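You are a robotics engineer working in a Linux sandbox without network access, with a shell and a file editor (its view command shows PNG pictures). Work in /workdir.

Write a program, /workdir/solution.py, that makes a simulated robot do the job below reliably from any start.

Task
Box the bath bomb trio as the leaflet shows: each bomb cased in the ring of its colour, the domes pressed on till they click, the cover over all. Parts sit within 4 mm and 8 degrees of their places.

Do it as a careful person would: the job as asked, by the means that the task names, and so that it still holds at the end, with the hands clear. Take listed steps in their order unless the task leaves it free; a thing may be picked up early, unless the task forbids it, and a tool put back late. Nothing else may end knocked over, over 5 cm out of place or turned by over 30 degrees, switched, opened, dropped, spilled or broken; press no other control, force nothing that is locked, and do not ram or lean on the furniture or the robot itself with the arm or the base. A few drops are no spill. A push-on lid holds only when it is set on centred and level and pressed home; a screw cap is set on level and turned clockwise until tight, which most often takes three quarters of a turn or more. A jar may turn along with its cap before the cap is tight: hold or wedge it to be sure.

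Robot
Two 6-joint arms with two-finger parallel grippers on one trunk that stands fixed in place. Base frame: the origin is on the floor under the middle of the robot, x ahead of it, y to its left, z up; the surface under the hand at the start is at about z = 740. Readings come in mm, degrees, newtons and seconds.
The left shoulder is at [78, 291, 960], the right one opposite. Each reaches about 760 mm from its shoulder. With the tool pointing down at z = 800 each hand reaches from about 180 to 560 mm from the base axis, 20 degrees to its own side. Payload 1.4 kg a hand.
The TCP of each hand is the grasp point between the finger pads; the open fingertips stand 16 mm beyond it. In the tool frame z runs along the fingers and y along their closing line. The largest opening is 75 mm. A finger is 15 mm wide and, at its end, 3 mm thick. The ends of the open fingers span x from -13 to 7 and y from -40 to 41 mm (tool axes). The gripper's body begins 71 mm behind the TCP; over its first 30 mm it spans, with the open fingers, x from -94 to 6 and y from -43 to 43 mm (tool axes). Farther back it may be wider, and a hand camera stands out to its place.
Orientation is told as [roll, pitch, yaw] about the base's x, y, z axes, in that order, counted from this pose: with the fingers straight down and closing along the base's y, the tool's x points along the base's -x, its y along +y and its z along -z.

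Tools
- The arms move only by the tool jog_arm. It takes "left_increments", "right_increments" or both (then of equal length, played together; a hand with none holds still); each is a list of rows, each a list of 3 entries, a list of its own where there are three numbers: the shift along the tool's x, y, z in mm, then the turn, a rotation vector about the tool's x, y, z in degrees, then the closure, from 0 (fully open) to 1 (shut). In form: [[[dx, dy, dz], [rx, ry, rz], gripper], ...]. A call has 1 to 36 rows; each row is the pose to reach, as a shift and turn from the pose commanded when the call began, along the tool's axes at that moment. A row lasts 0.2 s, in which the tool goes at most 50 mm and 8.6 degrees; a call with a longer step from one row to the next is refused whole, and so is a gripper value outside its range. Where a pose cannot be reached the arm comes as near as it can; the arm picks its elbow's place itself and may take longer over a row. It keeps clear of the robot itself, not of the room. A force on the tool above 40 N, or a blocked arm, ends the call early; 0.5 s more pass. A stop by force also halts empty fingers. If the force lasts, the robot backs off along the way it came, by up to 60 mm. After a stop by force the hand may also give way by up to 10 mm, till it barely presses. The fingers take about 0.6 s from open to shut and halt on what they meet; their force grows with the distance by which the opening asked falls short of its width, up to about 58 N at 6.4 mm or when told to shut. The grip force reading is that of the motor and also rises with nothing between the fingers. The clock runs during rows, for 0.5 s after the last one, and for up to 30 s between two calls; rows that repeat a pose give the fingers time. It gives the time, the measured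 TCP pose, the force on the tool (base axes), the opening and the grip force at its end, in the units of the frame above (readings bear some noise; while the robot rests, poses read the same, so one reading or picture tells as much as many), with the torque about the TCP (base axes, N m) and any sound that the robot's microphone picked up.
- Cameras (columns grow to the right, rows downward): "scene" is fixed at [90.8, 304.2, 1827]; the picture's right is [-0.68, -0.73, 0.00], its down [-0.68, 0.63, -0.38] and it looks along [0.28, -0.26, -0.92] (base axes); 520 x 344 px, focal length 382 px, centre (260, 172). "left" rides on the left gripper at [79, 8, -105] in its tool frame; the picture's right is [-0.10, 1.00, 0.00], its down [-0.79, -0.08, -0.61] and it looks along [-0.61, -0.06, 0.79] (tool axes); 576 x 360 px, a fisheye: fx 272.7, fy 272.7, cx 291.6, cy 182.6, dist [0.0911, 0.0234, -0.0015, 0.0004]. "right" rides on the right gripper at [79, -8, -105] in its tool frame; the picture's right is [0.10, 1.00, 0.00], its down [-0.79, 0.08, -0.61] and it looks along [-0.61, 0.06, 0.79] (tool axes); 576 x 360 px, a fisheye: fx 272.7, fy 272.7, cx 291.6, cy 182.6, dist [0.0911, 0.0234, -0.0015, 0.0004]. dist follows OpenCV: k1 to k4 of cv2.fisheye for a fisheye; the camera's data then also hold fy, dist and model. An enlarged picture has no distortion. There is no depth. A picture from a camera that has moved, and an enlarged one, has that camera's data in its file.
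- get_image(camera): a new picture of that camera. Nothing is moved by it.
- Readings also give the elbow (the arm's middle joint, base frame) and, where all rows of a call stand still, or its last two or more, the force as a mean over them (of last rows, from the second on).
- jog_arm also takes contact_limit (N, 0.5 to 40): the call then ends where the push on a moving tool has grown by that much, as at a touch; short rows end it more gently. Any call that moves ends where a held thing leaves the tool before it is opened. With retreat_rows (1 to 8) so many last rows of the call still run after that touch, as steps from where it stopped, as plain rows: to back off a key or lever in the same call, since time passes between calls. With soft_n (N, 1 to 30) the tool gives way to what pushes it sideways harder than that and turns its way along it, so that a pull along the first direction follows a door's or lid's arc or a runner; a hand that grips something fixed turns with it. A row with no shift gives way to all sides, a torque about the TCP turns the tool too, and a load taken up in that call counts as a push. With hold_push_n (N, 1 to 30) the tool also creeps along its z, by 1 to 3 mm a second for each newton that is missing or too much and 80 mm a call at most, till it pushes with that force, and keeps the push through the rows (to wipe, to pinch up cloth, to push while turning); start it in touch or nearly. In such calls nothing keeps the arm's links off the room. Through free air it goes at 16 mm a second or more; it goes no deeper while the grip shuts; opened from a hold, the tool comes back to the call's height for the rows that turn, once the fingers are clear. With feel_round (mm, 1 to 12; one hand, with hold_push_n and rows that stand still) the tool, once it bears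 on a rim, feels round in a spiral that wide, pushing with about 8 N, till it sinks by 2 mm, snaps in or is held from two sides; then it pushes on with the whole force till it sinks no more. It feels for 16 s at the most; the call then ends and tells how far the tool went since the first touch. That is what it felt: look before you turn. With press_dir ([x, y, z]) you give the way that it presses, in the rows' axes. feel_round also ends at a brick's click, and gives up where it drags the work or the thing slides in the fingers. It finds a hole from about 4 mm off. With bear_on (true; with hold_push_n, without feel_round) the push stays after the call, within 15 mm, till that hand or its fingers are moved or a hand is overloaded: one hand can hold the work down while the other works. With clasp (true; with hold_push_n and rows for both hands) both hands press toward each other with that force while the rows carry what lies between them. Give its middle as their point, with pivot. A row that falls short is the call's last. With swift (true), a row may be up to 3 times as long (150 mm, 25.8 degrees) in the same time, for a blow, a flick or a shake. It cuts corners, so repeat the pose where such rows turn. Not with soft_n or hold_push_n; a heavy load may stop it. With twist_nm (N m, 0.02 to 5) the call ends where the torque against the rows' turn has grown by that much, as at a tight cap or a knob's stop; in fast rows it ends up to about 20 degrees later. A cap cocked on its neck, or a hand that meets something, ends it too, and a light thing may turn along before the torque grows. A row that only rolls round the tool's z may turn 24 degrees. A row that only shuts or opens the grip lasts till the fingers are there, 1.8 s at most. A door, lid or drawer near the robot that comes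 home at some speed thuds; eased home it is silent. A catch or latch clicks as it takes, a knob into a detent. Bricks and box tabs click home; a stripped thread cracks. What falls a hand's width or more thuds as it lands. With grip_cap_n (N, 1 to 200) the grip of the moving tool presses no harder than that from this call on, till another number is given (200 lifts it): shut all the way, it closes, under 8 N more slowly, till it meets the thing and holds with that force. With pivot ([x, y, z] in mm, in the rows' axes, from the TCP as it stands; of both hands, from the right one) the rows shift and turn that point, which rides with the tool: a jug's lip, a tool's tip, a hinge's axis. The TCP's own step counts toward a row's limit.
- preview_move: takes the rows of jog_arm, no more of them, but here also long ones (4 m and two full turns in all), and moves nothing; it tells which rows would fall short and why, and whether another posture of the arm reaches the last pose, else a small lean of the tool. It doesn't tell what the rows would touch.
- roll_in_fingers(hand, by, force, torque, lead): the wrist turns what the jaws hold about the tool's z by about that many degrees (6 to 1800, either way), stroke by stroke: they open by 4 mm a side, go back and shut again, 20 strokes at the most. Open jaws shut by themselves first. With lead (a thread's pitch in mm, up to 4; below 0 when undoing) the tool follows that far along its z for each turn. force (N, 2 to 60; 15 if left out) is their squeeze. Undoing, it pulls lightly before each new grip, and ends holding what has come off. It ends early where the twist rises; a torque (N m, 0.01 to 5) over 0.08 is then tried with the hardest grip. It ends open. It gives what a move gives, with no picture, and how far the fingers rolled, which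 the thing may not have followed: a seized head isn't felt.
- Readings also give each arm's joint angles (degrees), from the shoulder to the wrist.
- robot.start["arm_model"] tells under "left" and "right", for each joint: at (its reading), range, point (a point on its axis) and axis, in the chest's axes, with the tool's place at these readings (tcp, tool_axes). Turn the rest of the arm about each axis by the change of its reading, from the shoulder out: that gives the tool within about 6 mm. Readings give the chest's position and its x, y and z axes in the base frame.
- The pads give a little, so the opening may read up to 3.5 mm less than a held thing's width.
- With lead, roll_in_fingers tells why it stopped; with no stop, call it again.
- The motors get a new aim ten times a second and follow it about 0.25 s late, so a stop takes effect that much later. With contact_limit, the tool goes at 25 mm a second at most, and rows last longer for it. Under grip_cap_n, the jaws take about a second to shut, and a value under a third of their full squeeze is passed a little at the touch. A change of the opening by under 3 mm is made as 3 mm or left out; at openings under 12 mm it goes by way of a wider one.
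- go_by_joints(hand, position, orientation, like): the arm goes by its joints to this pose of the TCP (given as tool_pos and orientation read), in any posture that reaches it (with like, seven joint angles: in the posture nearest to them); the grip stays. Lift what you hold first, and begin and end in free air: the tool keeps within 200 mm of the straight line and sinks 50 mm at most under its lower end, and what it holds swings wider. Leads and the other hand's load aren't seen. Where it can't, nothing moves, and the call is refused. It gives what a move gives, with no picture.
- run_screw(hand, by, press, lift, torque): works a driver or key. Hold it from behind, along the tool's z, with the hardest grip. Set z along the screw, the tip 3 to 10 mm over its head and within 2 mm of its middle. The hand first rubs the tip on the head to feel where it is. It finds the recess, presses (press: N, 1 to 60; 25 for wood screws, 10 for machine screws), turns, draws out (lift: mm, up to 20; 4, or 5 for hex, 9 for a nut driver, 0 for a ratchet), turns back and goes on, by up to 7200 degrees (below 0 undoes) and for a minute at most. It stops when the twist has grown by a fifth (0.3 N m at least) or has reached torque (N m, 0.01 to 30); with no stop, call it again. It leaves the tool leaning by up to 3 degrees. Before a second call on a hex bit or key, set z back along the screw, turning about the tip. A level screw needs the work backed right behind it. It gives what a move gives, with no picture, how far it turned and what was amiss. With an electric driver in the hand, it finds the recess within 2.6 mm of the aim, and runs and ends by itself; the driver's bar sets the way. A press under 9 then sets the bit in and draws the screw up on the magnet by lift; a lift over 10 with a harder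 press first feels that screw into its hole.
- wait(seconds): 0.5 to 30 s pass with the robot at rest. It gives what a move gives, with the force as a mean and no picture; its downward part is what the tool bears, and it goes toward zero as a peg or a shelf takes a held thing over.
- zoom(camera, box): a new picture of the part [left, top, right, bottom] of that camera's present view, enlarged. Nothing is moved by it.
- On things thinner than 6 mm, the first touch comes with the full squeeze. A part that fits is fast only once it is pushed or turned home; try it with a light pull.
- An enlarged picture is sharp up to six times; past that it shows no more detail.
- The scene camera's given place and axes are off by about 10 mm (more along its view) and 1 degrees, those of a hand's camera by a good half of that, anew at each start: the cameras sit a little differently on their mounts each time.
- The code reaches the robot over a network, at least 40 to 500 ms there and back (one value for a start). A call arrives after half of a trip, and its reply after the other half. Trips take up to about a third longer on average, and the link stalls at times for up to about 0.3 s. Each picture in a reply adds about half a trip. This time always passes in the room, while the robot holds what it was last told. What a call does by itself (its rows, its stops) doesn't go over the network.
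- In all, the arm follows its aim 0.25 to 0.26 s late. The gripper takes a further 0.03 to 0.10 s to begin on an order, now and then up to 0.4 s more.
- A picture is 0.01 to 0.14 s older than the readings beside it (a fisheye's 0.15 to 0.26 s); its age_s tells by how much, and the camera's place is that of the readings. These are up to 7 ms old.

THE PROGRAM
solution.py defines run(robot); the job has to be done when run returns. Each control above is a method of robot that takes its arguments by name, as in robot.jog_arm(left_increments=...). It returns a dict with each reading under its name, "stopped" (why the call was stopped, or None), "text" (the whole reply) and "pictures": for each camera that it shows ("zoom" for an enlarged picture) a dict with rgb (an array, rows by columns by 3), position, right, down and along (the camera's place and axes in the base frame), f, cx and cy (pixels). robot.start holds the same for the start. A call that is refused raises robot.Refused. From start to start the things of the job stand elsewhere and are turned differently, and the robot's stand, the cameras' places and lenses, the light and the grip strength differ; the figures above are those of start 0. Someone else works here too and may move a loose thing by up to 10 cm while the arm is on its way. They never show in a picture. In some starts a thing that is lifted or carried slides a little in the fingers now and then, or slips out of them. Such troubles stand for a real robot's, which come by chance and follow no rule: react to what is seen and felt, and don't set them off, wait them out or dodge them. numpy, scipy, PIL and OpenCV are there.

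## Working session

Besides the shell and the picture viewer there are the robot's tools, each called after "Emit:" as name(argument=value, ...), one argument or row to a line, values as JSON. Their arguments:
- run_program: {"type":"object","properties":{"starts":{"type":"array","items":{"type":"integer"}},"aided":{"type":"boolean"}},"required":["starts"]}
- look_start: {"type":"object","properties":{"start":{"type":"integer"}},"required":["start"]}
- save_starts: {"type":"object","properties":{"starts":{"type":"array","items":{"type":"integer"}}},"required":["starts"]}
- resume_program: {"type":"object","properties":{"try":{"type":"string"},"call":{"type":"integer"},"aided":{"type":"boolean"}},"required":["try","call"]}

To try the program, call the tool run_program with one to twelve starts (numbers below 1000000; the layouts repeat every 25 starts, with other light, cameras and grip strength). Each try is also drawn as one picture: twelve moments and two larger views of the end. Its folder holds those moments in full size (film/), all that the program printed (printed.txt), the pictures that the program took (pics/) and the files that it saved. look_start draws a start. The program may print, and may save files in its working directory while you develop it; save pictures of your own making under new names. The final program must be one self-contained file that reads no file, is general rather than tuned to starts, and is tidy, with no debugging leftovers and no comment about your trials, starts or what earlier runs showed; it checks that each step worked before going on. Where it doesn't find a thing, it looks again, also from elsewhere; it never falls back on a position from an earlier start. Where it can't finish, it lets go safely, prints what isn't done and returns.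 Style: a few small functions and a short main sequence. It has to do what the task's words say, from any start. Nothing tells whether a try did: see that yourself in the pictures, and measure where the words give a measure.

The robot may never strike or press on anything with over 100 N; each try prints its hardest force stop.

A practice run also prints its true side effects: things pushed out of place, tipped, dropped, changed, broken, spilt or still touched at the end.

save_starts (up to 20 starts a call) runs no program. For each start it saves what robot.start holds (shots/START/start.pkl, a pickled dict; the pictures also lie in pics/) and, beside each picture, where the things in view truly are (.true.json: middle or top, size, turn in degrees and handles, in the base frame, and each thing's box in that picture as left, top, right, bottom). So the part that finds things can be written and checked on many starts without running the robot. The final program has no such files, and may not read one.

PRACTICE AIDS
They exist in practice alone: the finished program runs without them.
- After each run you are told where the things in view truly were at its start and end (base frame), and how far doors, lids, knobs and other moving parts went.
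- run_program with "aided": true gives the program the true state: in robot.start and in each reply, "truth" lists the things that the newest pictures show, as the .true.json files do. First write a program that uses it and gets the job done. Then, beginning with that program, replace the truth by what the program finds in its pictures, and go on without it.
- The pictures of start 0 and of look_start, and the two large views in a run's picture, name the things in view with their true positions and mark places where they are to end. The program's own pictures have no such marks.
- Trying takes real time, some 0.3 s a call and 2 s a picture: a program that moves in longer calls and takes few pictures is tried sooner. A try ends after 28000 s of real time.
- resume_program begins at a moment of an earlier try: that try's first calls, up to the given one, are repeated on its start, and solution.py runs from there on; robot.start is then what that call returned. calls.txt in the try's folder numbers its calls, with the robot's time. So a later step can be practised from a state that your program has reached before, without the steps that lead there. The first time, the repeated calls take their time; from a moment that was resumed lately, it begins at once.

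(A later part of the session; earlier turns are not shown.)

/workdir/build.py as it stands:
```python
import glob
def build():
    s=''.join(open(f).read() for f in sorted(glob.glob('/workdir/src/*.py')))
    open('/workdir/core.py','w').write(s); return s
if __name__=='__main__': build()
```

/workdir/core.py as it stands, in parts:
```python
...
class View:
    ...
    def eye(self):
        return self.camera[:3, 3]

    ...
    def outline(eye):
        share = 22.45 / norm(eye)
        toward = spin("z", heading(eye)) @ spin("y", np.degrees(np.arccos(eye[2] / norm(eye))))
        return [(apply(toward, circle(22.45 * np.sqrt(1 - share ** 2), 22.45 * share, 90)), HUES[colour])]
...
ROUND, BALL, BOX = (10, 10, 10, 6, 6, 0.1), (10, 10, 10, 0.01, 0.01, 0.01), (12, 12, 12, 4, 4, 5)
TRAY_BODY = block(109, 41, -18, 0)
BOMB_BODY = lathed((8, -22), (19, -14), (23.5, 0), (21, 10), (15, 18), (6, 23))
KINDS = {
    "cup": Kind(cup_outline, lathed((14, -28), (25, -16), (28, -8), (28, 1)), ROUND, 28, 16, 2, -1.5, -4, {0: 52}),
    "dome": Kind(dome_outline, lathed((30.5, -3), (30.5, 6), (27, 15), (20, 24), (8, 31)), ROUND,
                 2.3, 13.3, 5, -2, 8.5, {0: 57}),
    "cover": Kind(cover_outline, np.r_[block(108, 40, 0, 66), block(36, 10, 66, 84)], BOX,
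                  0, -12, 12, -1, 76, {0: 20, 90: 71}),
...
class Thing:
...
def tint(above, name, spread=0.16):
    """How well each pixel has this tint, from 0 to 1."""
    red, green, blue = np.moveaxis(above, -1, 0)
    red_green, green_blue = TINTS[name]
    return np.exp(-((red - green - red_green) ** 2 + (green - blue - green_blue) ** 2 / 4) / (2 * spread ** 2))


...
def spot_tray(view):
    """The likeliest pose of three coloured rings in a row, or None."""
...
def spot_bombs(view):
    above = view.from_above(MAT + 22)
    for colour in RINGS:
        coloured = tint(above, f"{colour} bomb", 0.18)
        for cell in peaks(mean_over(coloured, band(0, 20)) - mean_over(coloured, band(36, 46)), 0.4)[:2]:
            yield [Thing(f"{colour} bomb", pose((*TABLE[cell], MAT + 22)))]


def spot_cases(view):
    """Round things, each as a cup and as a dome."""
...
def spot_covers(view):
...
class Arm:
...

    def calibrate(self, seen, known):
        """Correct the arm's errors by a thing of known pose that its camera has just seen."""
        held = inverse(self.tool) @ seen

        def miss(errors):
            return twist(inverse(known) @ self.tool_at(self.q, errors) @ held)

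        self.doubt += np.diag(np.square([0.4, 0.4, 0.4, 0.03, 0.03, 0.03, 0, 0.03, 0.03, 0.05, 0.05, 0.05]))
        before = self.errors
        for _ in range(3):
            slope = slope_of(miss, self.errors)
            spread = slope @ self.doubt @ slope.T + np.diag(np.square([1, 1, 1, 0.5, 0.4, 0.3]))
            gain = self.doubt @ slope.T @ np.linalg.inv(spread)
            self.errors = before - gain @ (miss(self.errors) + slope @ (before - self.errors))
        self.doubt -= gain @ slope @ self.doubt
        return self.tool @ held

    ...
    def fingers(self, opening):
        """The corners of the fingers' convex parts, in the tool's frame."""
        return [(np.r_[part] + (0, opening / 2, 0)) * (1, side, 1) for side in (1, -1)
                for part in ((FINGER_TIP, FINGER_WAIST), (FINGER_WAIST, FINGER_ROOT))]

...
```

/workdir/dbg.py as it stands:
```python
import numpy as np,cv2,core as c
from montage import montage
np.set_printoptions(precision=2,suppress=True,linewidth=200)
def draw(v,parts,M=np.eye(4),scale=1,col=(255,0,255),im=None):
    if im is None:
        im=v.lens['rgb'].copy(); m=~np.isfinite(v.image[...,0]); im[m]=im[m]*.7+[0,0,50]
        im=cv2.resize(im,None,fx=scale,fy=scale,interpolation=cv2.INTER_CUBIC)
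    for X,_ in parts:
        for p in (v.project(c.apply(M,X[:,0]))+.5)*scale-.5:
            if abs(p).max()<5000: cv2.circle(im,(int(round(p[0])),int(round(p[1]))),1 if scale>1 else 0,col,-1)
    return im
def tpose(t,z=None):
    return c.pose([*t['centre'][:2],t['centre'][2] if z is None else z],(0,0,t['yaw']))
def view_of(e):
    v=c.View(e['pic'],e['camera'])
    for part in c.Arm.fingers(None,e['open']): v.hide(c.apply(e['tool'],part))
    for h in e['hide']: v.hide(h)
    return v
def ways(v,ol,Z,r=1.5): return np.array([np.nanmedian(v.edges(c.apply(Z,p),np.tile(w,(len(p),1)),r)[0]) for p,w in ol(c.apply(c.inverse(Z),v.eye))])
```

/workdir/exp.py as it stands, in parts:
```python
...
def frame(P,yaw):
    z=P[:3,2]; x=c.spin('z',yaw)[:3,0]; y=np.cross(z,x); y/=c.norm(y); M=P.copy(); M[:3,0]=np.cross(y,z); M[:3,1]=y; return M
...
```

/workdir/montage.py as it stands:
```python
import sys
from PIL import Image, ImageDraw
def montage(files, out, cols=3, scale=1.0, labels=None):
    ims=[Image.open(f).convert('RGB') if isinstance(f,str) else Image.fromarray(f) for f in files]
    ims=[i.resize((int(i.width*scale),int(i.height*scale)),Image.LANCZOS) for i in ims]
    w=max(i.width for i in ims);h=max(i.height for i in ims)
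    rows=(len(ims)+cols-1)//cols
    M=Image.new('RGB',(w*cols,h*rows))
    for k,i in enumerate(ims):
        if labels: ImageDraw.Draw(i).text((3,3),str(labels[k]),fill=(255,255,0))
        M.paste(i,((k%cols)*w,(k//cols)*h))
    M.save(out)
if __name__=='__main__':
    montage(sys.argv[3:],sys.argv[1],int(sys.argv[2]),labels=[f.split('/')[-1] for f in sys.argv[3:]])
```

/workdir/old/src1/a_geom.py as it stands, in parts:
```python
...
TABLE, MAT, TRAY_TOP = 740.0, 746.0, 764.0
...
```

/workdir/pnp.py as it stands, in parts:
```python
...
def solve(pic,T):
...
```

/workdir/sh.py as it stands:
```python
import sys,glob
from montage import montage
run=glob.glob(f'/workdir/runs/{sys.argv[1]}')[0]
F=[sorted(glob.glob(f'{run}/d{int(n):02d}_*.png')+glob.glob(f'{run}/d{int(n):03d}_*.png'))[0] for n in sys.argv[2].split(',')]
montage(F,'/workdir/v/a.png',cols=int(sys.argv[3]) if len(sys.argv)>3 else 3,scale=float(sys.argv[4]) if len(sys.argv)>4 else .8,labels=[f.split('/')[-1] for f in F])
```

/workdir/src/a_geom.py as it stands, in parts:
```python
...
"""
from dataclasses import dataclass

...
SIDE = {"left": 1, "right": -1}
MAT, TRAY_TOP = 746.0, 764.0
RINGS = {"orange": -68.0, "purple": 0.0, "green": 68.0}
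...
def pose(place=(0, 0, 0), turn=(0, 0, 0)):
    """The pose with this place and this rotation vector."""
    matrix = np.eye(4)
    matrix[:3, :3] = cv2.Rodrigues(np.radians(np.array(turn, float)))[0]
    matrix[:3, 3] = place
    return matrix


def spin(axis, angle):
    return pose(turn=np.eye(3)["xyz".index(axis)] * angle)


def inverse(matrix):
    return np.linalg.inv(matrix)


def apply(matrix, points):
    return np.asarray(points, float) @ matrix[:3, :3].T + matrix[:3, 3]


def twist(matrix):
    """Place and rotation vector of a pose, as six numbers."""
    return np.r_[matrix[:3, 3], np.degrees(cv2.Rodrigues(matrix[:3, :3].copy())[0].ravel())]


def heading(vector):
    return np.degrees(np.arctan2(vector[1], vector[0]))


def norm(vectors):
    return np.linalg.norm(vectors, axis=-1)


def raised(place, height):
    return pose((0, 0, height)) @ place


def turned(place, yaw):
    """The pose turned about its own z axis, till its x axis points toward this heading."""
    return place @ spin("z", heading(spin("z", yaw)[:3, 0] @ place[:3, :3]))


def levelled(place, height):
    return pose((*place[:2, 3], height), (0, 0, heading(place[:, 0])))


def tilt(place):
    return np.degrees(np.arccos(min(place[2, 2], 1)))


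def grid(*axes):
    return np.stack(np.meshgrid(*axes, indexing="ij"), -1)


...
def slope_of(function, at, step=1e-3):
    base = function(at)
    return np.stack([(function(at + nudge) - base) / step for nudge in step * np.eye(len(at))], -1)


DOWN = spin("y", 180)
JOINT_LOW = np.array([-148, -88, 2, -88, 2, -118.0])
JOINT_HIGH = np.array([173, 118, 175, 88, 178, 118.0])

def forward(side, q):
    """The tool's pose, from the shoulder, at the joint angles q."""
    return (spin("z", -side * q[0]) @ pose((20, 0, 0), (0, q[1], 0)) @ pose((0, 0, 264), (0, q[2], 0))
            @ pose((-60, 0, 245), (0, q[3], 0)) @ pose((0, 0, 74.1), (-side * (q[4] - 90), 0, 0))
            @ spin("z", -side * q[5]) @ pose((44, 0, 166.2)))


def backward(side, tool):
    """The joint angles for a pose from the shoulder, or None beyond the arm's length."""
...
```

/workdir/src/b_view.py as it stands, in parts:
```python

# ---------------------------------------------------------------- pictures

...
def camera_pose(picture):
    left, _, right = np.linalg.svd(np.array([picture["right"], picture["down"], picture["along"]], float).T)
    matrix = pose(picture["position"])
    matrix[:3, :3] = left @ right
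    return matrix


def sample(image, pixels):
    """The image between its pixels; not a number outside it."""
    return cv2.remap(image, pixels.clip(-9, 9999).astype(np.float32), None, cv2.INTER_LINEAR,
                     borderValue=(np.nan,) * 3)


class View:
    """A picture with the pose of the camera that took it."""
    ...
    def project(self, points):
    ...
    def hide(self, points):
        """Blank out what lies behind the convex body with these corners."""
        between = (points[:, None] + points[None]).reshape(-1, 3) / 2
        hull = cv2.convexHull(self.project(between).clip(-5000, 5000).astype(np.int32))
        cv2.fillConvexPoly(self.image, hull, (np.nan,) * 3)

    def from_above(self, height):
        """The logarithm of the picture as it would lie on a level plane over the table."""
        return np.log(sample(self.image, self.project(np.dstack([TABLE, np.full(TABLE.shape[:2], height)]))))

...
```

```bash
cd /workdir && cat > src/d_arm.py <<'E'

# ---------------------------------------------------------------- the arms

SAG = np.array([0, -0.2, -0.2, 0, 0, 0])    # a joint's aim, less its angle, where nothing pulls at it
PINCH = pose((1, 0, 10))                    # where the pads grip, in the tool's frame
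FINGER = np.array([[(x, y, z) for x in (7.5, back) for y in (-0.5, thick)]
                   for back, thick, z in ((-7.5, 3.5, 16.5), (-32, 7.5, -10), (-94, 27, -48))])
CAMERA = grid((67, 91), (-20, 20), (-117, -93)).reshape(-1, 3)


class Trouble(Exception):
    """A step didn't go as it should."""


def leaning(lean):
    """The tool's pose from its pinch, with the fingers leaning forward and closing sideways."""
    return spin("y", 180 - lean) @ inverse(PINCH)


def finger_parts(opening):
    """The corners of the fingers' convex parts, in the tool's frame."""
    return [(FINGER[k:k + 2].reshape(-1, 3) + (0, opening / 2, 0)) * (1, side, 1) for side in (1, -1) for k in (0, 1)]


def hand_points(opening):
    return np.concatenate([CAMERA, *(np.linspace(part[:4], part[4:], 6).reshape(-1, 3) for part in finger_parts(opening))])


def friction(q):
    """How far each joint's aim must lead it before it moves; the shoulder's grows with its load."""
    upper, fore, hand = np.sin(np.radians(np.cumsum(q[1:4]) - (0, 14, 0)))
    return np.array([0.55, 0.55 + 0.97 * upper + 0.63 * fore + 0.22 * hand, 1.03, 1.28, 1.2, 0.88])


class Arm:
    """One arm: its corrected kinematics, its moves and its camera."""

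    def __init__(self, robot, name):
        self.robot, self.name, self.side = robot, name, SIDE[name]
        self.shoulder = pose((60, 300 * self.side, 960))
        self.errors = np.zeros(12)    # of the arm's base (shift, turn) and of its six joints
        self.doubt = np.diag(np.square([30, 30, 20, 2.5, 2.5, 4, 0.1, 3, 3, 3, 3, 3.0]))
        self.lens = robot.start["pictures"][name]
        self.closure, self.heard, self.aim = 0.0, "", None
        self.read(robot.start)
        self.mount = inverse(self.aim_for(self.q)) @ camera_pose(self.lens)

    def read(self, reply):
        self.reply, self.opening = reply, reply[self.name + "_opening"]
        self.heard += str(reply.get("heard") or "")
        told = pose(reply[self.name + "_tool_pos"])
        told[:3, :3] = Rotation.from_euler("xyz", reply[self.name + "_orientation"], degrees=True).as_matrix()
        self.q = backward(self.side, inverse(self.shoulder) @ told @ DOWN)

    def aim_for(self, q):
        return self.shoulder @ forward(self.side, q)

    def tool_at(self, q, errors):
        return self.shoulder @ pose(errors[:3], errors[3:6]) @ forward(self.side, q + errors[6:])

    @property
    def tool(self):
        return self.tool_at(self.q, self.errors)

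    @property
    def pinch(self):
        return (self.tool @ PINCH)[:3, 3]

    def bearing(self, place):
        return heading(place[:3, 3] - self.shoulder[:3, 3])

    def joints_for(self, tool):
        """The joint readings at which the tool truly has this pose, or None out of reach."""
        q = backward(self.side, inverse(self.shoulder @ pose(self.errors[:3], self.errors[3:6])) @ tool)
        if q is None:
            return None
        q = q - self.errors[6:]
        return q if (q > JOINT_LOW).all() and (q < JOINT_HIGH).all() else None

    def is_easy(self, tool):
        """Whether the pose is well within reach, with the camera clear of the robot's chest."""
        q = self.joints_for(tool)
        return q is not None and q[2] > 34 and apply(self.aim_for(q), CAMERA)[:, 0].min() > 155

    def within_reach(self, tool):
        """The pose, drawn toward the shoulder if the arm is too short for it."""
        inward = pose(apply(spin("z", self.bearing(tool)), (-10, 0, 0)))
        for _ in range(15):
            if self.joints_for(tool) is None:
                tool = inward @ tool
        return tool

    def calibrate(self, seen, known):
        """Correct the arm's errors by a thing of known pose that its camera has just seen."""
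        held = inverse(self.tool) @ seen

        def miss(errors):
            return twist(inverse(known) @ self.tool_at(self.q, errors) @ held)

        self.doubt += np.diag(np.square([0.4, 0.4, 0.4, 0.03, 0.03, 0.03, 0, 0.03, 0.03, 0.05, 0.05, 0.05]))
        before = self.errors
        for _ in range(3):
            slope = slope_of(miss, self.errors)
            spread = slope @ self.doubt @ slope.T + np.diag(np.square([1, 1, 1, 0.5, 0.4, 0.3]))
            gain = self.doubt @ slope.T @ np.linalg.inv(spread)
            self.errors = before - gain @ (miss(self.errors) + slope @ (before - self.errors))
        self.doubt -= gain @ slope @ self.doubt
        return self.tool @ held

    def take_aim(self, lift=0):
        """Give the robot a known aim, from which the rows of later calls count."""
        aim = raised(self.aim_for(self.q + SAG), lift)
        turn = Rotation.from_matrix((aim @ DOWN)[:3, :3]).as_euler("xyz", degrees=True)
        self.read(self.robot.go_by_joints(hand=self.name, position=aim[:3, 3].tolist(), orientation=turn.tolist(),
                                          like=self.reply[self.name + "_joint angles"]))
        self.aim = aim

    def jog(self, steps, **options):
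        rows = [[step[:3].tolist(), step[3:].tolist(), self.closure] for step in steps]
        self.read(self.robot.jog_arm(**{self.name + "_increments": rows}, **options))
        if self.reply["stopped"]:
            self.aim = None
            raise Trouble(self.reply["stopped"])

    def play(self, aims):
        """Send joint aims, one a row, with more rows wherever a step would be too long."""
        if self.aim is None:
            self.take_aim()
        poses, last = [], self.aim
        for aim in map(self.aim_for, aims):
            step = twist(inverse(last) @ aim)
            count = int(max(norm(step[:3]) / 48, norm(step[3:]) / 8.2)) + 1
            poses += [last @ pose(*np.split(step * (k + 1) / count, 2)) for k in range(count)]
            last = aim
        for first in range(0, len(poses), 36):
            part = poses[first:first + 36]
            self.jog([twist(inverse(self.aim) @ aim) for aim in part])
            self.aim = part[-1]

    def path(self, goal, speed):
        """Joint angles, one a row, along a straight way that bends round the shoulder."""
        start, end = (forward(self.side, q)[:3, 3] for q in (self.q, goal))
        nearest = min(norm(start[:2]), norm(end[:2]), 300)
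        count = int(max(norm(end - start) / speed * 7.5, abs(goal - self.q).max() / 4.5)) + 1
        for share in 0.5 - 0.5 * np.cos(np.pi * np.arange(1, count + 1) / count):
            q, point = self.q + share * (goal - self.q), start + share * (end - start)
            point[:2] *= max(1, nearest / norm(point[:2]))
            tool = forward(self.side, q)
            tool = spin("z", heading(point) - heading(tool[:, 3])) @ tool
            tool[:3, 3] = point
            straight = backward(self.side, tool)
            yield q if straight is None else straight

    def follow(self, way):
        """Go through these joint angles, each joint's aim leading it by its friction, and come to rest."""
        way = np.array([self.q, *way])
        lead, aims = (way[-1] - self.q).clip(-0.1, 0.1) * 10, []
        for before, q in zip(way, way[1:]):
            lead = (lead + 10 * (q - before)).clip(-1, 1)
            aims.append(q + SAG + friction(q) * lead)
        rest = way[-1] + SAG
        self.play([aims[0] - way[1] + way[0], *aims, aims[-1], aims[-1], (aims[-1] + rest) / 2, rest])

    def move(self, tool, speed=180):
        goal = self.joints_for(tool)
        if goal is None:
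            raise Trouble(f"the {self.name} hand can't reach there")
        if abs(self.q - goal).max() > 0.3:
            self.follow(self.path(goal, speed))
        if abs(self.q - goal).max() > 5:
            self.aim = None
            raise Trouble(f"the {self.name} arm fell short")

    def rise(self, height, speed=90):
        self.move(self.within_reach(raised(self.tool, height)), speed)

    def miss(self, q, held, goal):
        """How far a pose that rides with the tool is from its goal: along x, y and z, and in heading."""
        place = self.tool_at(q, self.errors) @ held
        return np.r_[place[:3, 3] - goal[:3, 3], twist(place @ inverse(goal))[5]]

    def settle(self, held, goal, height=0.0, across=0.7, turn=5.0):
        """Bring what rides with the tool so high over its goal that the shoulder alone can lower it there.

        Joints stick and slip, so as few are moved as will do. Tells whether any had to."""
        for count in range(6):
            off, slope = self.miss(self.q, held, goal), slope_of(lambda q: self.miss(q, held, goal), self.q)
            off -= slope[:, 1] / slope[2, 1] * (height + np.clip(off[2] - height, -1.2, 1.2) * (height > 0))
            wrong = np.array([*[norm(off[:2]) > across] * 2, abs(off[2]) > 1.2, abs(off[3]) > turn])
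            if not wrong.any():
                break
            axes = wrong | (True, True, False, False)
            joints = np.array([3, 4, 1, 5])[axes]
            step = np.zeros(6)
            step[joints] = -np.linalg.lstsq(slope[axes][:, joints], off[axes], rcond=None)[0].clip(-2, 2)
            self.follow([self.q + step * (abs(step) > 0.1)])
        return count > 0

    def sink(self, held, goal, depth):
        """Lower what rides with the tool to this depth under its goal, by the shoulder alone."""
        slope = slope_of(lambda q: self.miss(q, held, goal), self.q)
        step = np.eye(6)[1] * (-depth - self.miss(self.q, held, goal)[2]) / slope[2, 1]
        self.follow([self.q + step / 2, self.q + step])

    def grip(self, opening):
        self.closure = float(1 - min(opening, 75) / 75)
        self.jog([np.zeros(6)], grip_cap_n=15)

    def press(self, force):
        """Push straight down with this force."""
        self.jog([np.zeros(6)] * 12, hold_push_n=force, press_dir=(-self.tool[2, :3]).tolist())
        self.aim = None

    def look(self, points=None):
        """A view from the hand, enlarged to these points, with the fingers blanked out."""
        camera = self.tool @ self.mount
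        if points is None:
            picture = self.robot.get_image(camera=self.name)["pictures"][self.name]
        else:
            pixels = View(self.lens, camera).project(points).clip(0, (576, 360))
            half = np.clip(np.ptp(pixels, axis=0).max() / 2, 48, 180)
            middle = ((pixels.min(0) + pixels.max(0)) / 2).clip(half, (576 - half, 360 - half))
            box = np.r_[middle - half, middle + half].round().astype(int).tolist()
            picture = self.robot.zoom(camera=self.name, box=box)["pictures"]["zoom"]
        view = View(picture, camera)
        for part in finger_parts(self.opening):
            view.hide(apply(self.tool, part))
        return view

    def find_mount(self, views):
        """Correct the camera's place on the hand by where it shows the open fingertips."""
        view = View(self.lens, self.mount)
        brightest = np.max([other.lens["rgb"].max(2) for other in views], 0).astype(np.float32)
        tips, seen = np.array([(7, -39, 16.0), (7, 39, 16.0)]), []
        for tip in tips:
            pixel = view.project(tip)
            along = pixel - view.project(tip + (0, np.sign(tip[1]) * 2, -20))
            along /= norm(along)
            patch = pixel + grid(np.arange(-48, 30, 0.2), np.arange(-30, 30, 0.2)) @ (along, along[::-1] * (-1, 1))
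            shade = sample(brightest, patch)
            dark, light = np.percentile(shade[:40], 10), np.median(shade[250:])
            finger = cv2.morphologyEx(np.uint8(shade < dark + min((light - dark) / 2, 30)), cv2.MORPH_OPEN,
                                      np.ones((15, 15)))
            labels = cv2.connectedComponents(finger)[1]
            rows, columns = np.nonzero(labels == np.bincount(labels[:30][finger[:30] > 0], minlength=1).argmax())
            seen.append(patch[rows.max(), round(columns[rows > rows.max() - 20].mean())])

        def shifted(change):
            return self.mount @ pose(change[:3], (0, 0, change[3]))

        def miss(change):
            view.camera = shifted(change)
            return (view.project(tips) - seen).ravel()

        change = np.zeros(4)
        for _ in range(4):
            change -= np.linalg.solve(slope_of(miss, change), miss(change))
        if norm(change[:3]) < 25 and abs(change[3]) < 3:
            self.mount = shifted(change)

E
python3 - <<'E'
s=open('/workdir/src/a_geom.py').read()
s=s.replace('''JOINT_LOW = np.array([-148, -88, 2, -88, 2, -118.0])
JOINT_HIGH = np.array([173, 118, 175, 88, 178, 118.0])''','''JOINT_LOW = np.array([-144, -84, 24, -84, 6, -114.0])
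JOINT_HIGH = np.array([169, 114, 171, 84, 174, 114.0])''')
open('/workdir/src/a_geom.py','w').write(s)
E
cat > src/e_job.py <<'E'

# ---------------------------------------------------------------- what is where

PARK = (250, 450, 1000, 0)    # x, y, z and lean of the left hand; the right one mirrors it
LOOKOUTS = [(260, 400, 990, -3), (420, 420, 1010, 0), (400, 140, 1020, 0), (260, 130, 990, -3), (540, 420, 1010, 12),
            (340, 270, 980, 0), (330, 540, 960, 0), (440, 270, 1020, 8), (250, 280, 1000, -8)]


class Scene:
    """What the hands' cameras have found out about the tray and the things."""

    def __init__(self, robot):
        self.arms = [Arm(robot, name) for name in SIDE]
        self.tray = None
        self.loose, self.boxed = [], []    # the places of boxed things are in the tray's frame
        self.mat = np.zeros(TABLE.shape[:2])

    def bodies(self, but=None):
        """The points of all the things, save those that stand at one place."""
        bodies = [thing.body for thing in self.loose] + [apply(self.tray, thing.body) for thing in self.boxed]
        return [body for body in bodies if but is None or norm(body.mean(0)[:2] - but[:2, 3]) > 15]

    def travel(self, arm, tool, load=None):
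        """Go to a pose, high enough over the things on the way. The load is given by its points."""
        start = arm.tool
        points = np.concatenate([[(*start[:2, 3], TRAY_TOP)], *self.bodies()])
        way = cKDTree(np.linspace(start[:2, 3], tool[:2, 3], 40))
        hang = 20 if load is None else start[2, 3] - load[:, 2].min()
        level = points[way.query(points[:, :2])[0] < 110 + (load is not None) * 30, 2].max() + hang + 22
        if norm(start[:2, 3] - tool[:2, 3]) > 25 or norm(twist(inverse(start) @ tool)[3:]) > 10:
            arm.rise(max(level - start[2, 3], 0))
            arm.move(arm.within_reach(raised(tool, max(level - tool[2, 3], 0))))
        arm.move(tool)

    def use(self, arm):
        """Get the other arm out of this one's way."""
        for other in self.arms:
            if other is not arm:
                self.go(other, *PARK)

    def go(self, arm, x, y, z, lean):
        tool = pose((x, y * arm.side, z)) @ spin("y", 180 - lean)
        if norm(arm.tool[:3, 3] - tool[:3, 3]) > 40:
            self.travel(arm, arm.within_reach(tool))

    def read_tray(self, arm, guess, spread, hidden=()):
        view = arm.look(apply(guess, TRAY_BODY))
        for body in hidden:
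            view.hide(body)
        return locate(view, tray_outline, guess, BOX, spread)

    def find_tray(self, arm):
        """The tray's pose, if this arm's camera shows it anywhere."""
        guess = spot_tray(arm.look())
        if guess is not None:
            score, seen = self.read_tray(arm, guess, 20, [apply(guess, thing.body) for thing in self.boxed])
            if score > 0.7 and abs(seen[2, 3] - TRAY_TOP) < 70:
                return seen
        return None

    def see_tray(self, arm, load=None, least=0.7):
        """Measure the tray, and correct the arm by it, or the tray's known place if it has been moved."""
        score, seen = self.read_tray(arm, self.tray, 9, self.bodies() + ([] if load is None else [load]))
        if score < least:
            seen = self.find_tray(arm)
        if seen is None:
            raise Trouble("the tray isn't seen where it was")
        off = twist(inverse(self.tray) @ seen)
        if norm(off[:2]) > 15 or abs(off[5]) > 4:
            self.tray = levelled(seen, TRAY_TOP)
        return arm.calibrate(seen, self.tray)

    def calibrate(self, arm):
        """Find the camera's mount and the tray, then the arm's errors by views of the tray from several sides."""
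        self.use(arm)
        views, seen = [], None
        for lookout in LOOKOUTS:
            self.go(arm, *lookout)
            views.append(arm.look())
            if len(views) == 4:
                arm.find_mount(views)
            if len(views) >= 4 and (seen := self.find_tray(arm)) is not None:
                break
        else:
            raise Trouble("the tray isn't found")
        if self.tray is None:
            self.tray = levelled(seen, TRAY_TOP)
        arm.calibrate(seen, self.tray)
        for back, height, swing in ((70, 230, 0), (70, 140, -25), (30, 110, 0), (90, 170, 25)):
            place = pose(self.tray[:3, 3], (0, 0, arm.bearing(self.tray))) @ pose((-back, 0, height), (0, 0, swing))
            tools = (place @ leaning(lean) for lean in range(10, 35, 5))
            arm.move(arm.within_reach(next(filter(arm.is_easy, tools), place @ leaning(25))))
            if (seen := self.find_tray(arm)) is not None:
                arm.calibrate(seen, self.tray)

    def scan(self, arm, tray_too):
        """Note the things that the hand's camera shows and that aren't known yet."""
        view = arm.look()
        near = norm(TABLE - view.eye[:2]) < 1.2 * (view.eye[2] - MAT) + 60
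        self.mat = np.fmax(self.mat, tint(view.from_above(MAT), "mat") * near)
        for guesses in (*spot_bombs(view), *spot_covers(view), *spot_cases(view)):
            point = guesses[0].place[:3, 3]
            on_tray = (abs(apply(inverse(self.tray), point)[:2]) < (109, 41)).all()
            if (norm(point[:2] - view.eye[:2]) < 1.2 * (view.eye[2] - MAT) + 60 and (tray_too or not on_tray)
                    and all(norm(thing.place[:2, 3] - point[:2]) > 30 for thing in self.loose)):
                self.identify(arm, guesses)

    def identify(self, arm, guesses):
        """Take a close look at something, and note it as what fits it well."""
        view = arm.look(np.concatenate([guess.body for guess in guesses]))
        fits = [(*locate(view, guess.kind.outline, guess.place, guess.kind.freedom, 24), guess) for guess in guesses]
        score, place, guess = max(fits, key=lambda found: found[0])
        boxed = any(thing.name == guess.name and norm(apply(self.tray, thing.place[:3, 3]) - place[:3, 3]) < 20
                    for thing in self.boxed)
        if score > 0.6 and -25 < place[2, 3] - guess.kind.rest - MAT < 45 and not boxed:
            self.loose.append(Thing(guess.name, place))

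    def survey(self, wanted, near=None):
        """Look round till all the wanted things are known; first from the lookouts nearest to a place."""
        stops = [(arm, lookout) for part in (LOOKOUTS[:4], LOOKOUTS[4:]) for arm in self.arms for lookout in part]
        if near is not None:
            stops.sort(key=lambda stop: norm(near[:2, 3] - (stop[1][0] + 30, stop[1][1] * stop[0].side)))
        for arm, lookout in stops:
            names = [thing.name for thing in self.loose]
            if all(names.count(name) >= wanted.count(name) for name in wanted):
                break
            self.use(arm)
            self.go(arm, *lookout)
            self.scan(arm, near is not None)

    def measure(self, arm, name, guess, spread, held=False):
        """The pose of a thing near the hand. Cups and domes give in the grip."""
        kind = KINDS[name]
        squash = min(arm.opening / kind.widths[0], 1) if held and kind.freedom is ROUND else 1
        view = arm.look(apply(guess, kind.body + np.sign(kind.body) * (spread + 4)))
        score, place = locate(view, lambda eye: [(curve * (1, squash, 1), colour) for curve, colour in kind.outline(eye)],
                              guess, kind.freedom, spread)
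        if score < 0.45:
            raise Trouble(f"the {name} isn't seen where it should be")
        return place

    def free_places(self, name):
        """Places on the bare mat where a thing of this kind could be set down."""
        kind = KINDS[name]
        room = distance_transform_edt(self.mat > 0.5) * 2
        others = cKDTree(np.concatenate([apply(self.tray, TRAY_BODY), *self.bodies()])[:, :2])
        for x, y in TABLE[::20, ::20][room[::20, ::20] > 42]:
            for yaw in range(0, 180, 30) if kind.freedom is BOX else (0,):
                place = pose((x, y, MAT + kind.rest), (0, 0, yaw))
                points = apply(place, kind.body)[:, :2]
                if (map_coordinates(room, (points - TABLE[0, 0]).T / 2, order=0).min() > 10
                        and others.query(points)[0].min() > 25):
                    yield place


# ---------------------------------------------------------------- the job

@dataclass
class Stance:
    """A way to hold a thing at a place."""
    cost: float
    arm: Arm
    place: np.ndarray    # the thing's pose, turned as the hand needs it
    hold: np.ndarray     # the tool's pose in the thing's frame
    width: float


class Job(Scene):
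    """The steps of the boxing."""

    def stances(self, name, place):
        """The best stance at a place for each arm, turn of the grip and lean of the hand."""
        kind, best = KINDS[name], {}
        on_tray = (abs(apply(inverse(self.tray), place[:3, 3])[:2]) < (109, 41)).all()
        tray = apply(self.tray, TRAY_BODY - (0, 0, 30 * on_tray))
        others = cKDTree(np.concatenate([tray, *self.bodies(but=place)]))
        for arm, turn, lean in product(self.arms, kind.widths, range(0, 50, 5)):
            hold = pose((0, 0, kind.pinch), (0, 0, turn)) @ leaning(lean)
            hand = hand_points(min(kind.widths[turn] + 16, 75))
            yaws = (heading(place[:, 0]) + np.array([0, 180]) if kind.freedom is BOX
                    else arm.bearing(place) + np.arange(-75, 76, 15))
            for yaw in yaws:
                swing = (yaw + turn - arm.bearing(place) + 180) % 360 - 180
                tool = turned(place, yaw) @ hold
                if abs(swing) < 100 and arm.is_easy(tool) and arm.is_easy(raised(tool, 60)):
                    gap = others.query(apply(tool, hand))[0].min()
                    cost = ((lean - 15) / 12) ** 2 + (swing / 60) ** 2 + (max(18 - gap, 0) / 4) ** 2 + turn / 90
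                    key = arm, turn, lean * (kind.freedom is not BALL)
                    if key not in best or cost < best[key].cost:
                        best[key] = Stance(cost, arm, turned(place, yaw), hold, kind.widths[turn])
        return best

    @staticmethod
    def best_pair(picks, drops):
        """The cost and the stances of the best way to take a thing at one place and set it at another."""
        return min([(0.6 * picks[key].cost + drops[key].cost, picks[key], drops[key]) for key in picks if key in drops],
                   key=lambda pair: pair[0], default=(np.inf, None, None))

    def plan(self, thing, drops):
        """How to take a thing and where to set it: at its goal, or at a place from which that is easier."""
        picks = self.stances(thing.name, thing.place)
        cost, pick, drop = self.best_pair(picks, drops)
        direct = True
        if cost > min([stance.cost for stance in drops.values()], default=np.inf) + 5:
            for place in self.free_places(thing.name):
                between = self.stances(thing.name, place)
                first, second = self.best_pair(picks, between), self.best_pair(between, drops)
                if (total := 0.5 * first[0] + second[0] + 2 + norm(place[:3, 3] - thing.place[:3, 3]) / 300) < cost:
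                    cost, pick, drop, direct = total, first[1], first[2], False
        if pick is None:
            raise Trouble(f"no hand can bring the {thing.name} to its place")
        return pick, drop, direct

    def take(self, thing, stance):
        """Home in on a thing, grip it and lift it. Gives its pose in the tool's frame."""
        arm, place, hold = stance.arm, stance.place, stance.hold
        self.use(arm)
        self.travel(arm, raised(place @ hold, 60))
        arm.grip(75)
        self.loose.remove(thing)
        place = self.measure(arm, thing.name, place, 24)
        arm.move(raised(place @ hold, 24))
        place = self.measure(arm, thing.name, place, 9)
        arm.grip(stance.width + 16)
        arm.settle(PINCH, place @ hold @ PINCH, 18, 1.2, 2)
        arm.move(place @ hold, 50)
        for _ in range(3):
            place = self.measure(arm, thing.name, place, 5)
            if not arm.settle(PINCH, place @ hold @ PINCH, across=1.3, turn=3):
                break
        held = inverse(arm.tool) @ place
        arm.grip(0)
        self.load = arm, place, held
        arm.rise(30, 60)
        return self.check_load(arm, thing.name, held, stance.width)

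    def check_load(self, arm, name, held, width):
        """Where the thing lies in the fingers now."""
        if abs(arm.opening - width) > 9:
            raise Trouble(f"the {name} isn't in the fingers")
        held = inverse(arm.tool) @ self.measure(arm, name, arm.tool @ held, 9, held=True)
        self.load = arm, self.load[1], held
        return held

    def let_go(self, arm, width):
        self.load = None
        arm.grip(width + 14)
        arm.rise(40, 60)
        arm.grip(75)

    def set_down(self, arm, place, held, body):
        """Put the load on the mat and open the fingers."""
        self.travel(arm, raised(place @ inverse(held), 25), apply(arm.tool @ held, body))
        arm.move(raised(place @ inverse(held), -5), 40)
        self.let_go(arm, arm.opening)

    def put(self, name, stance, held):
        """Bring the load over its seat, line it up by sight, lower it and let go."""
        arm, kind = stance.arm, KINDS[name]
        seat = inverse(self.tray) @ stance.place
        clear = 70 if kind.freedom is BOX else 50
        self.travel(arm, raised(stance.place @ inverse(held), clear), apply(arm.tool @ held, kind.body))
        for height in (kind.entry + 18, kind.entry + 4, None, None, None):
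            held = self.check_load(arm, name, held, stance.width)
            load = None if kind.freedom is BOX else apply(arm.tool @ held, kind.body)
            goal = self.see_tray(arm, load, 0.5 if load is None else 0.7) @ seat
            if height:
                arm.move(raised(goal @ inverse(held), height), 60)
            if (height or 0) < kind.entry + 5:
                moved = arm.settle(held, raised(goal, kind.entry), 4, turn=0.3 if kind.freedom is BOX else 5)
                if not height and not moved:
                    break
        arm.sink(held, raised(goal, kind.entry), min(4, kind.entry - kind.release))
        if kind.entry - kind.release > 4:
            arm.move(raised(goal @ inverse(held), kind.release), 25)
        self.let_go(arm, stance.width)

    def inspect(self, arm, name, seat):
        """The pose, in the tray's frame, of a thing that has been put on it."""
        place = self.measure(arm, name, self.tray @ seat, 12)
        in_hand = inverse(arm.tool) @ place
        load = None if KINDS[name].freedom is BOX else apply(place, KINDS[name].body)
        return inverse(self.see_tray(arm, load, 0.5 if load is None else 0.7)) @ arm.tool @ in_hand

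    def press_home(self, place):
        """Press on a dome's top with the fingertips till it clicks."""
        stance = min(self.stances("dome", self.tray @ place).values(), key=lambda stance: stance.cost)
        arm, tips = stance.arm, pose((4, 0, 16))
        self.use(arm)
        self.travel(arm, raised(stance.place @ stance.hold, 55))
        place = self.inspect(arm, "dome", place)
        top = stance.place @ stance.hold
        top[:3, 3] = (self.tray @ place)[:3, 3] + (0, 0, 28)
        arm.grip(20)
        arm.move(raised(top @ inverse(tips), 6), 60)
        arm.settle(tips, top, 5, 1.0)
        arm.heard = ""
        for force in (24, 32):
            if not arm.heard:
                arm.press(force)
        arm.take_aim(lift=30)
        arm.grip(75)
        return arm, bool(arm.heard)

    def try_to_box(self, name, seat):
        """One go at getting a thing into its seat; tells whether it sits there now."""
        self.survey([name], self.last)
        things = [thing for thing in self.loose if thing.name == name]
        if not things:
            raise Trouble(f"no {name} is found")
        thing = min(things, key=lambda thing: norm(thing.place[:2, 3] - (self.tray @ seat)[:2, 3]))
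        self.last = thing.place
        pick, drop, direct = self.plan(thing, self.stances(name, self.tray @ seat))
        held = self.take(thing, pick)
        if thing.kind.freedom is BALL:
            held[:3, :3] = drop.hold[:3, :3].T
        if not direct:
            self.set_down(drop.arm, drop.place, held, thing.kind.body)
            self.loose.append(Thing(name, drop.place))
            return False
        self.last = drop.place
        self.put(name, drop, held)
        place = self.inspect(drop.arm, name, inverse(self.tray) @ drop.place)
        done = sits(place, seat, 3, 5)
        if done and name == "dome":
            arm, done = self.press_home(place)
            place = self.inspect(arm, name, place)
            done = done and sits(place, seat, 3, 5)
        if not done:
            self.loose.append(Thing(name, self.tray @ place))
        return done

    def recover(self):
        """After a trouble: put back what is still held, and bring the hands up."""
        if self.load:
            arm, place, held = self.load
            self.load = None
            arm.take_aim()
            if arm.opening > 12:
                self.set_down(arm, place, held, BOMB_BODY)
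        for arm in self.arms:
            if arm.aim is None:
                arm.take_aim()
            if arm.tool[2, 3] < 860:
                arm.rise(860 - arm.tool[2, 3])
            arm.grip(75)

    def box(self, name, ring):
        seat = pose((RINGS[ring], 0, KINDS[name].seat))
        for _ in range(8):
            try:
                if self.try_to_box(name, seat):
                    self.boxed.append(Thing(name, seat))
                    return
            except Trouble as trouble:
                print(f"{name}, {ring} ring: {trouble}")
                self.recover()
        raise Trouble(f"the {name} won't go into its place")


def sits(place, seat, way, angle):
    return norm(place[:3, 3] - seat[:3, 3]) < way and tilt(place) < angle


def run(robot):
    steps = [(name.format(ring), ring) for name in ("cup", "{} bomb", "dome") for ring in RINGS] + [("cover", "purple")]
    job = Job(robot)
    job.load = job.last = None
    try:
        for arm in job.arms:
            job.calibrate(arm)
        job.survey([name for name, _ in steps])
        while steps:
            job.box(*steps[0])
            steps.pop(0)
    except Trouble as trouble:
        print(f"Stopped: {trouble}. Not done:", ", ".join(f"{name} ({ring} ring)" for name, ring in steps))
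    job.use(None)
E
sed -i 's/^from dataclasses import dataclass/from dataclasses import dataclass\nfrom itertools import product/' src/a_geom.py
cat > spy.py <<'E'
"""dev: logs what core does, with the truth beside it where the run is aided"""
import sys,time,pickle,functools,traceback
from dbg import *
S=dict(n=0,t=0,truth=[],all={},views=[],job=None)
def log(*a):
    with open('log.txt','a') as f: print('%4d'%S['t'],*a,file=f)
class Rob:
    def __init__(s,r): s.r=r; s.start=r.start; s.Refused=r.Refused; s.calls=0; s.note(r.start)
    def note(s,r):
        S['t']=r.get('time',S['t'])
        if r.get('pictures'): S['truth']=r.get('truth',[])
        if r.get('heard'): log('   HEARD',r['heard'])
        if r.get('stopped'): log('   STOPPED',r['stopped'])
    def __getattr__(s,n):
        def f(**k):
            s.calls+=1
            try: r=getattr(s.r,n)(**k)
            except s.Refused as e: log('   REFUSED',n,e); raise
            s.note(r); return r
        return f
def fmt(P,yaw=False): return '(%.1f %.1f %.1f|%.1f %.1f%s)'%(*P[:3,3],*(P[:2,2]*57.3),'|%.1f'%c.heading(P[:,0]) if yaw else '')
def true_near(name,p):
    key={'bomb':'small'}.get(name.split()[-1],name.split()[-1]); T=[t for t in S['truth'] if key in t['name']]
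    if not T: return ''
    t=min(T,key=lambda t:c.norm(np.array(t['centre'][:2])-p[:2])); o='T%s t%d'%(tuple(int(x) for x in t['centre']),t['tilt'])
    if key in('tray','cover'): o+=' y%d'%t['yaw']
    Y=[y for y in S['truth'] if 'tray' in y['name']]
    if Y and key!='tray':
        l=c.apply(c.inverse(tpose(Y[0],764)),t['centre'])
        if abs(l[0])<120 and abs(l[1])<50: o+=' rel(%.1f %.1f)'%(l[0],l[1])
    return o
_locate=c.locate
def locate(view,outline,guess,freedom,spread):
    g,P=_locate(view,outline,guess,freedom,spread); fr=sys._getframe(1)
    while fr.f_code.co_name.startswith('<'): fr=fr.f_back
    who=fr.f_code.co_name; name=fr.f_locals.get('name') or {c.tray_outline:'tray'}.get(outline) or [k for k,v in c.KINDS.items() if v.outline is outline][0]
    S['n']+=1; tag=who[:4]+'_'+name.replace(' ','')
    cv2.imwrite('d%03d_%s.jpg'%(S['n'],tag),draw(view,outline(c.apply(c.inverse(P),view.eye)),P,col=(0,0,255) if name=='cover' else (255,0,255))[::-1,::-1,::-1])
    arm=fr.f_locals.get('arm'); S['views'].append(dict(n=S['n'],who=who,name=name,pic={**view.lens,'rgb':cv2.imencode('.png',view.lens['rgb'])[1]},nan=np.packbits(np.isnan(view.image[...,0])),camera=view.camera,guess=guess,spread=spread,P=P,g=g,tool=arm.tool,open=arm.opening,held=fr.f_locals.get('held'),truth=S['truth']))
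    d=c.twist(c.inverse(guess)@P)
    log('   %3d'%S['n'],tag,'%.2f'%g,fmt(P,name in('tray','cover')),'d(%.1f %.1f %.1f)'%tuple(d[:3]),('op%.1f'%arm.opening if fr.f_locals.get('held') else ''),true_near(name,P[:3,3]))
    return g,P
c.locate=locate
def wrap(cls,name,before=None,after=None):
    f=getattr(cls,name)
    def g(self,*a,**k):
        if before: log(before(self,*a,**k))
        r=f(self,*a,**k)
        if after: log(after(self,r,*a,**k))
        return r
    setattr(cls,name,g)
def st(s): return '%s r%d lean%d swing%d c%.1f w%d'%(s.arm.name[0],c.norm(s.place[:2,3]-s.arm.shoulder[:2,3]),np.degrees(np.arccos(-s.hold[2,2]))+.5,(c.heading(-(s.place@s.hold)[:,0])-s.arm.bearing(s.place)+180)%360-180,s.cost,s.width)
wrap(c.Job,'box',before=lambda j,n,r:'BOX %s %s call %d cpu %d'%(n,r,j.arms[0].robot.calls,time.process_time()))
wrap(c.Job,'plan',after=lambda j,r,*a:' PLAN %s -> %s %s'%(st(r[0]),st(r[1]),'' if r[2] else 'RELAY %s'%fmt(r[1].place,1)))
wrap(c.Job,'inspect',after=lambda j,r,a,n,s:' SEAT %s %s'%(n,fmt(r,n=='cover')))
wrap(c.Job,'recover',before=lambda j:' TROUBLE %s'%(sys.exc_info()[1],))
wrap(c.Scene,'calibrate',after=lambda j,r,a:' CALIB %s %s'%(a.name,a.errors.round(1)))
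wrap(c.Scene,'survey',after=lambda j,r,*a:' LOOSE %s'%' '.join(t.name[:3]+str(t.place[:2,3].round().astype(int)) for t in j.loose) if len(a)==1 else '')
wrap(c.Arm,'sink',before=lambda a,h,g,d:'  over %s'%a.miss(a.q,h,g).round(1),after=lambda a,r,h,g,d:'  sunk %s'%a.miss(a.q,h,g).round(1))
wrap(c.Job,'let_go',before=lambda j,a,w:'  release at %s F%s'%(fmt(c.inverse(j.tray)@a.tool@j.load[2]) if j.load else '',a.reply[a.name+'_force']))
wrap(c.Arm,'press',before=lambda a,f:'  press from %s'%a.pinch.round(1),after=lambda a,r,f:'  pressed %s %s F%s'%(f,a.pinch.round(1),a.reply[a.name+'_force']))
def run(robot):
    try: c.run(Rob(robot)); log('END cpu %d'%time.process_time())
    except BaseException: log('CRASH',traceback.format_exc()); raise
    finally: pickle.dump(S['views'],open('views.pkl','wb'))
E
cat > solution.py <<'E'
import sys; sys.path.insert(0,'/workdir')
from spy import run
E
sed -i "s/_\*.png')+glob.glob(f'{run}\/d{int(n):03d}_\*.png')/_*.png')+glob.glob(f'{run}\/d{int(n):03d}_*.jpg')/" sh.py
python3 build.py; python3 -c "import spy"; df -h /workdir | tail -1; du -sh runs
```

```text
/dev/vda        252G  2.6G   79G   4% /
1.2G	runs
```

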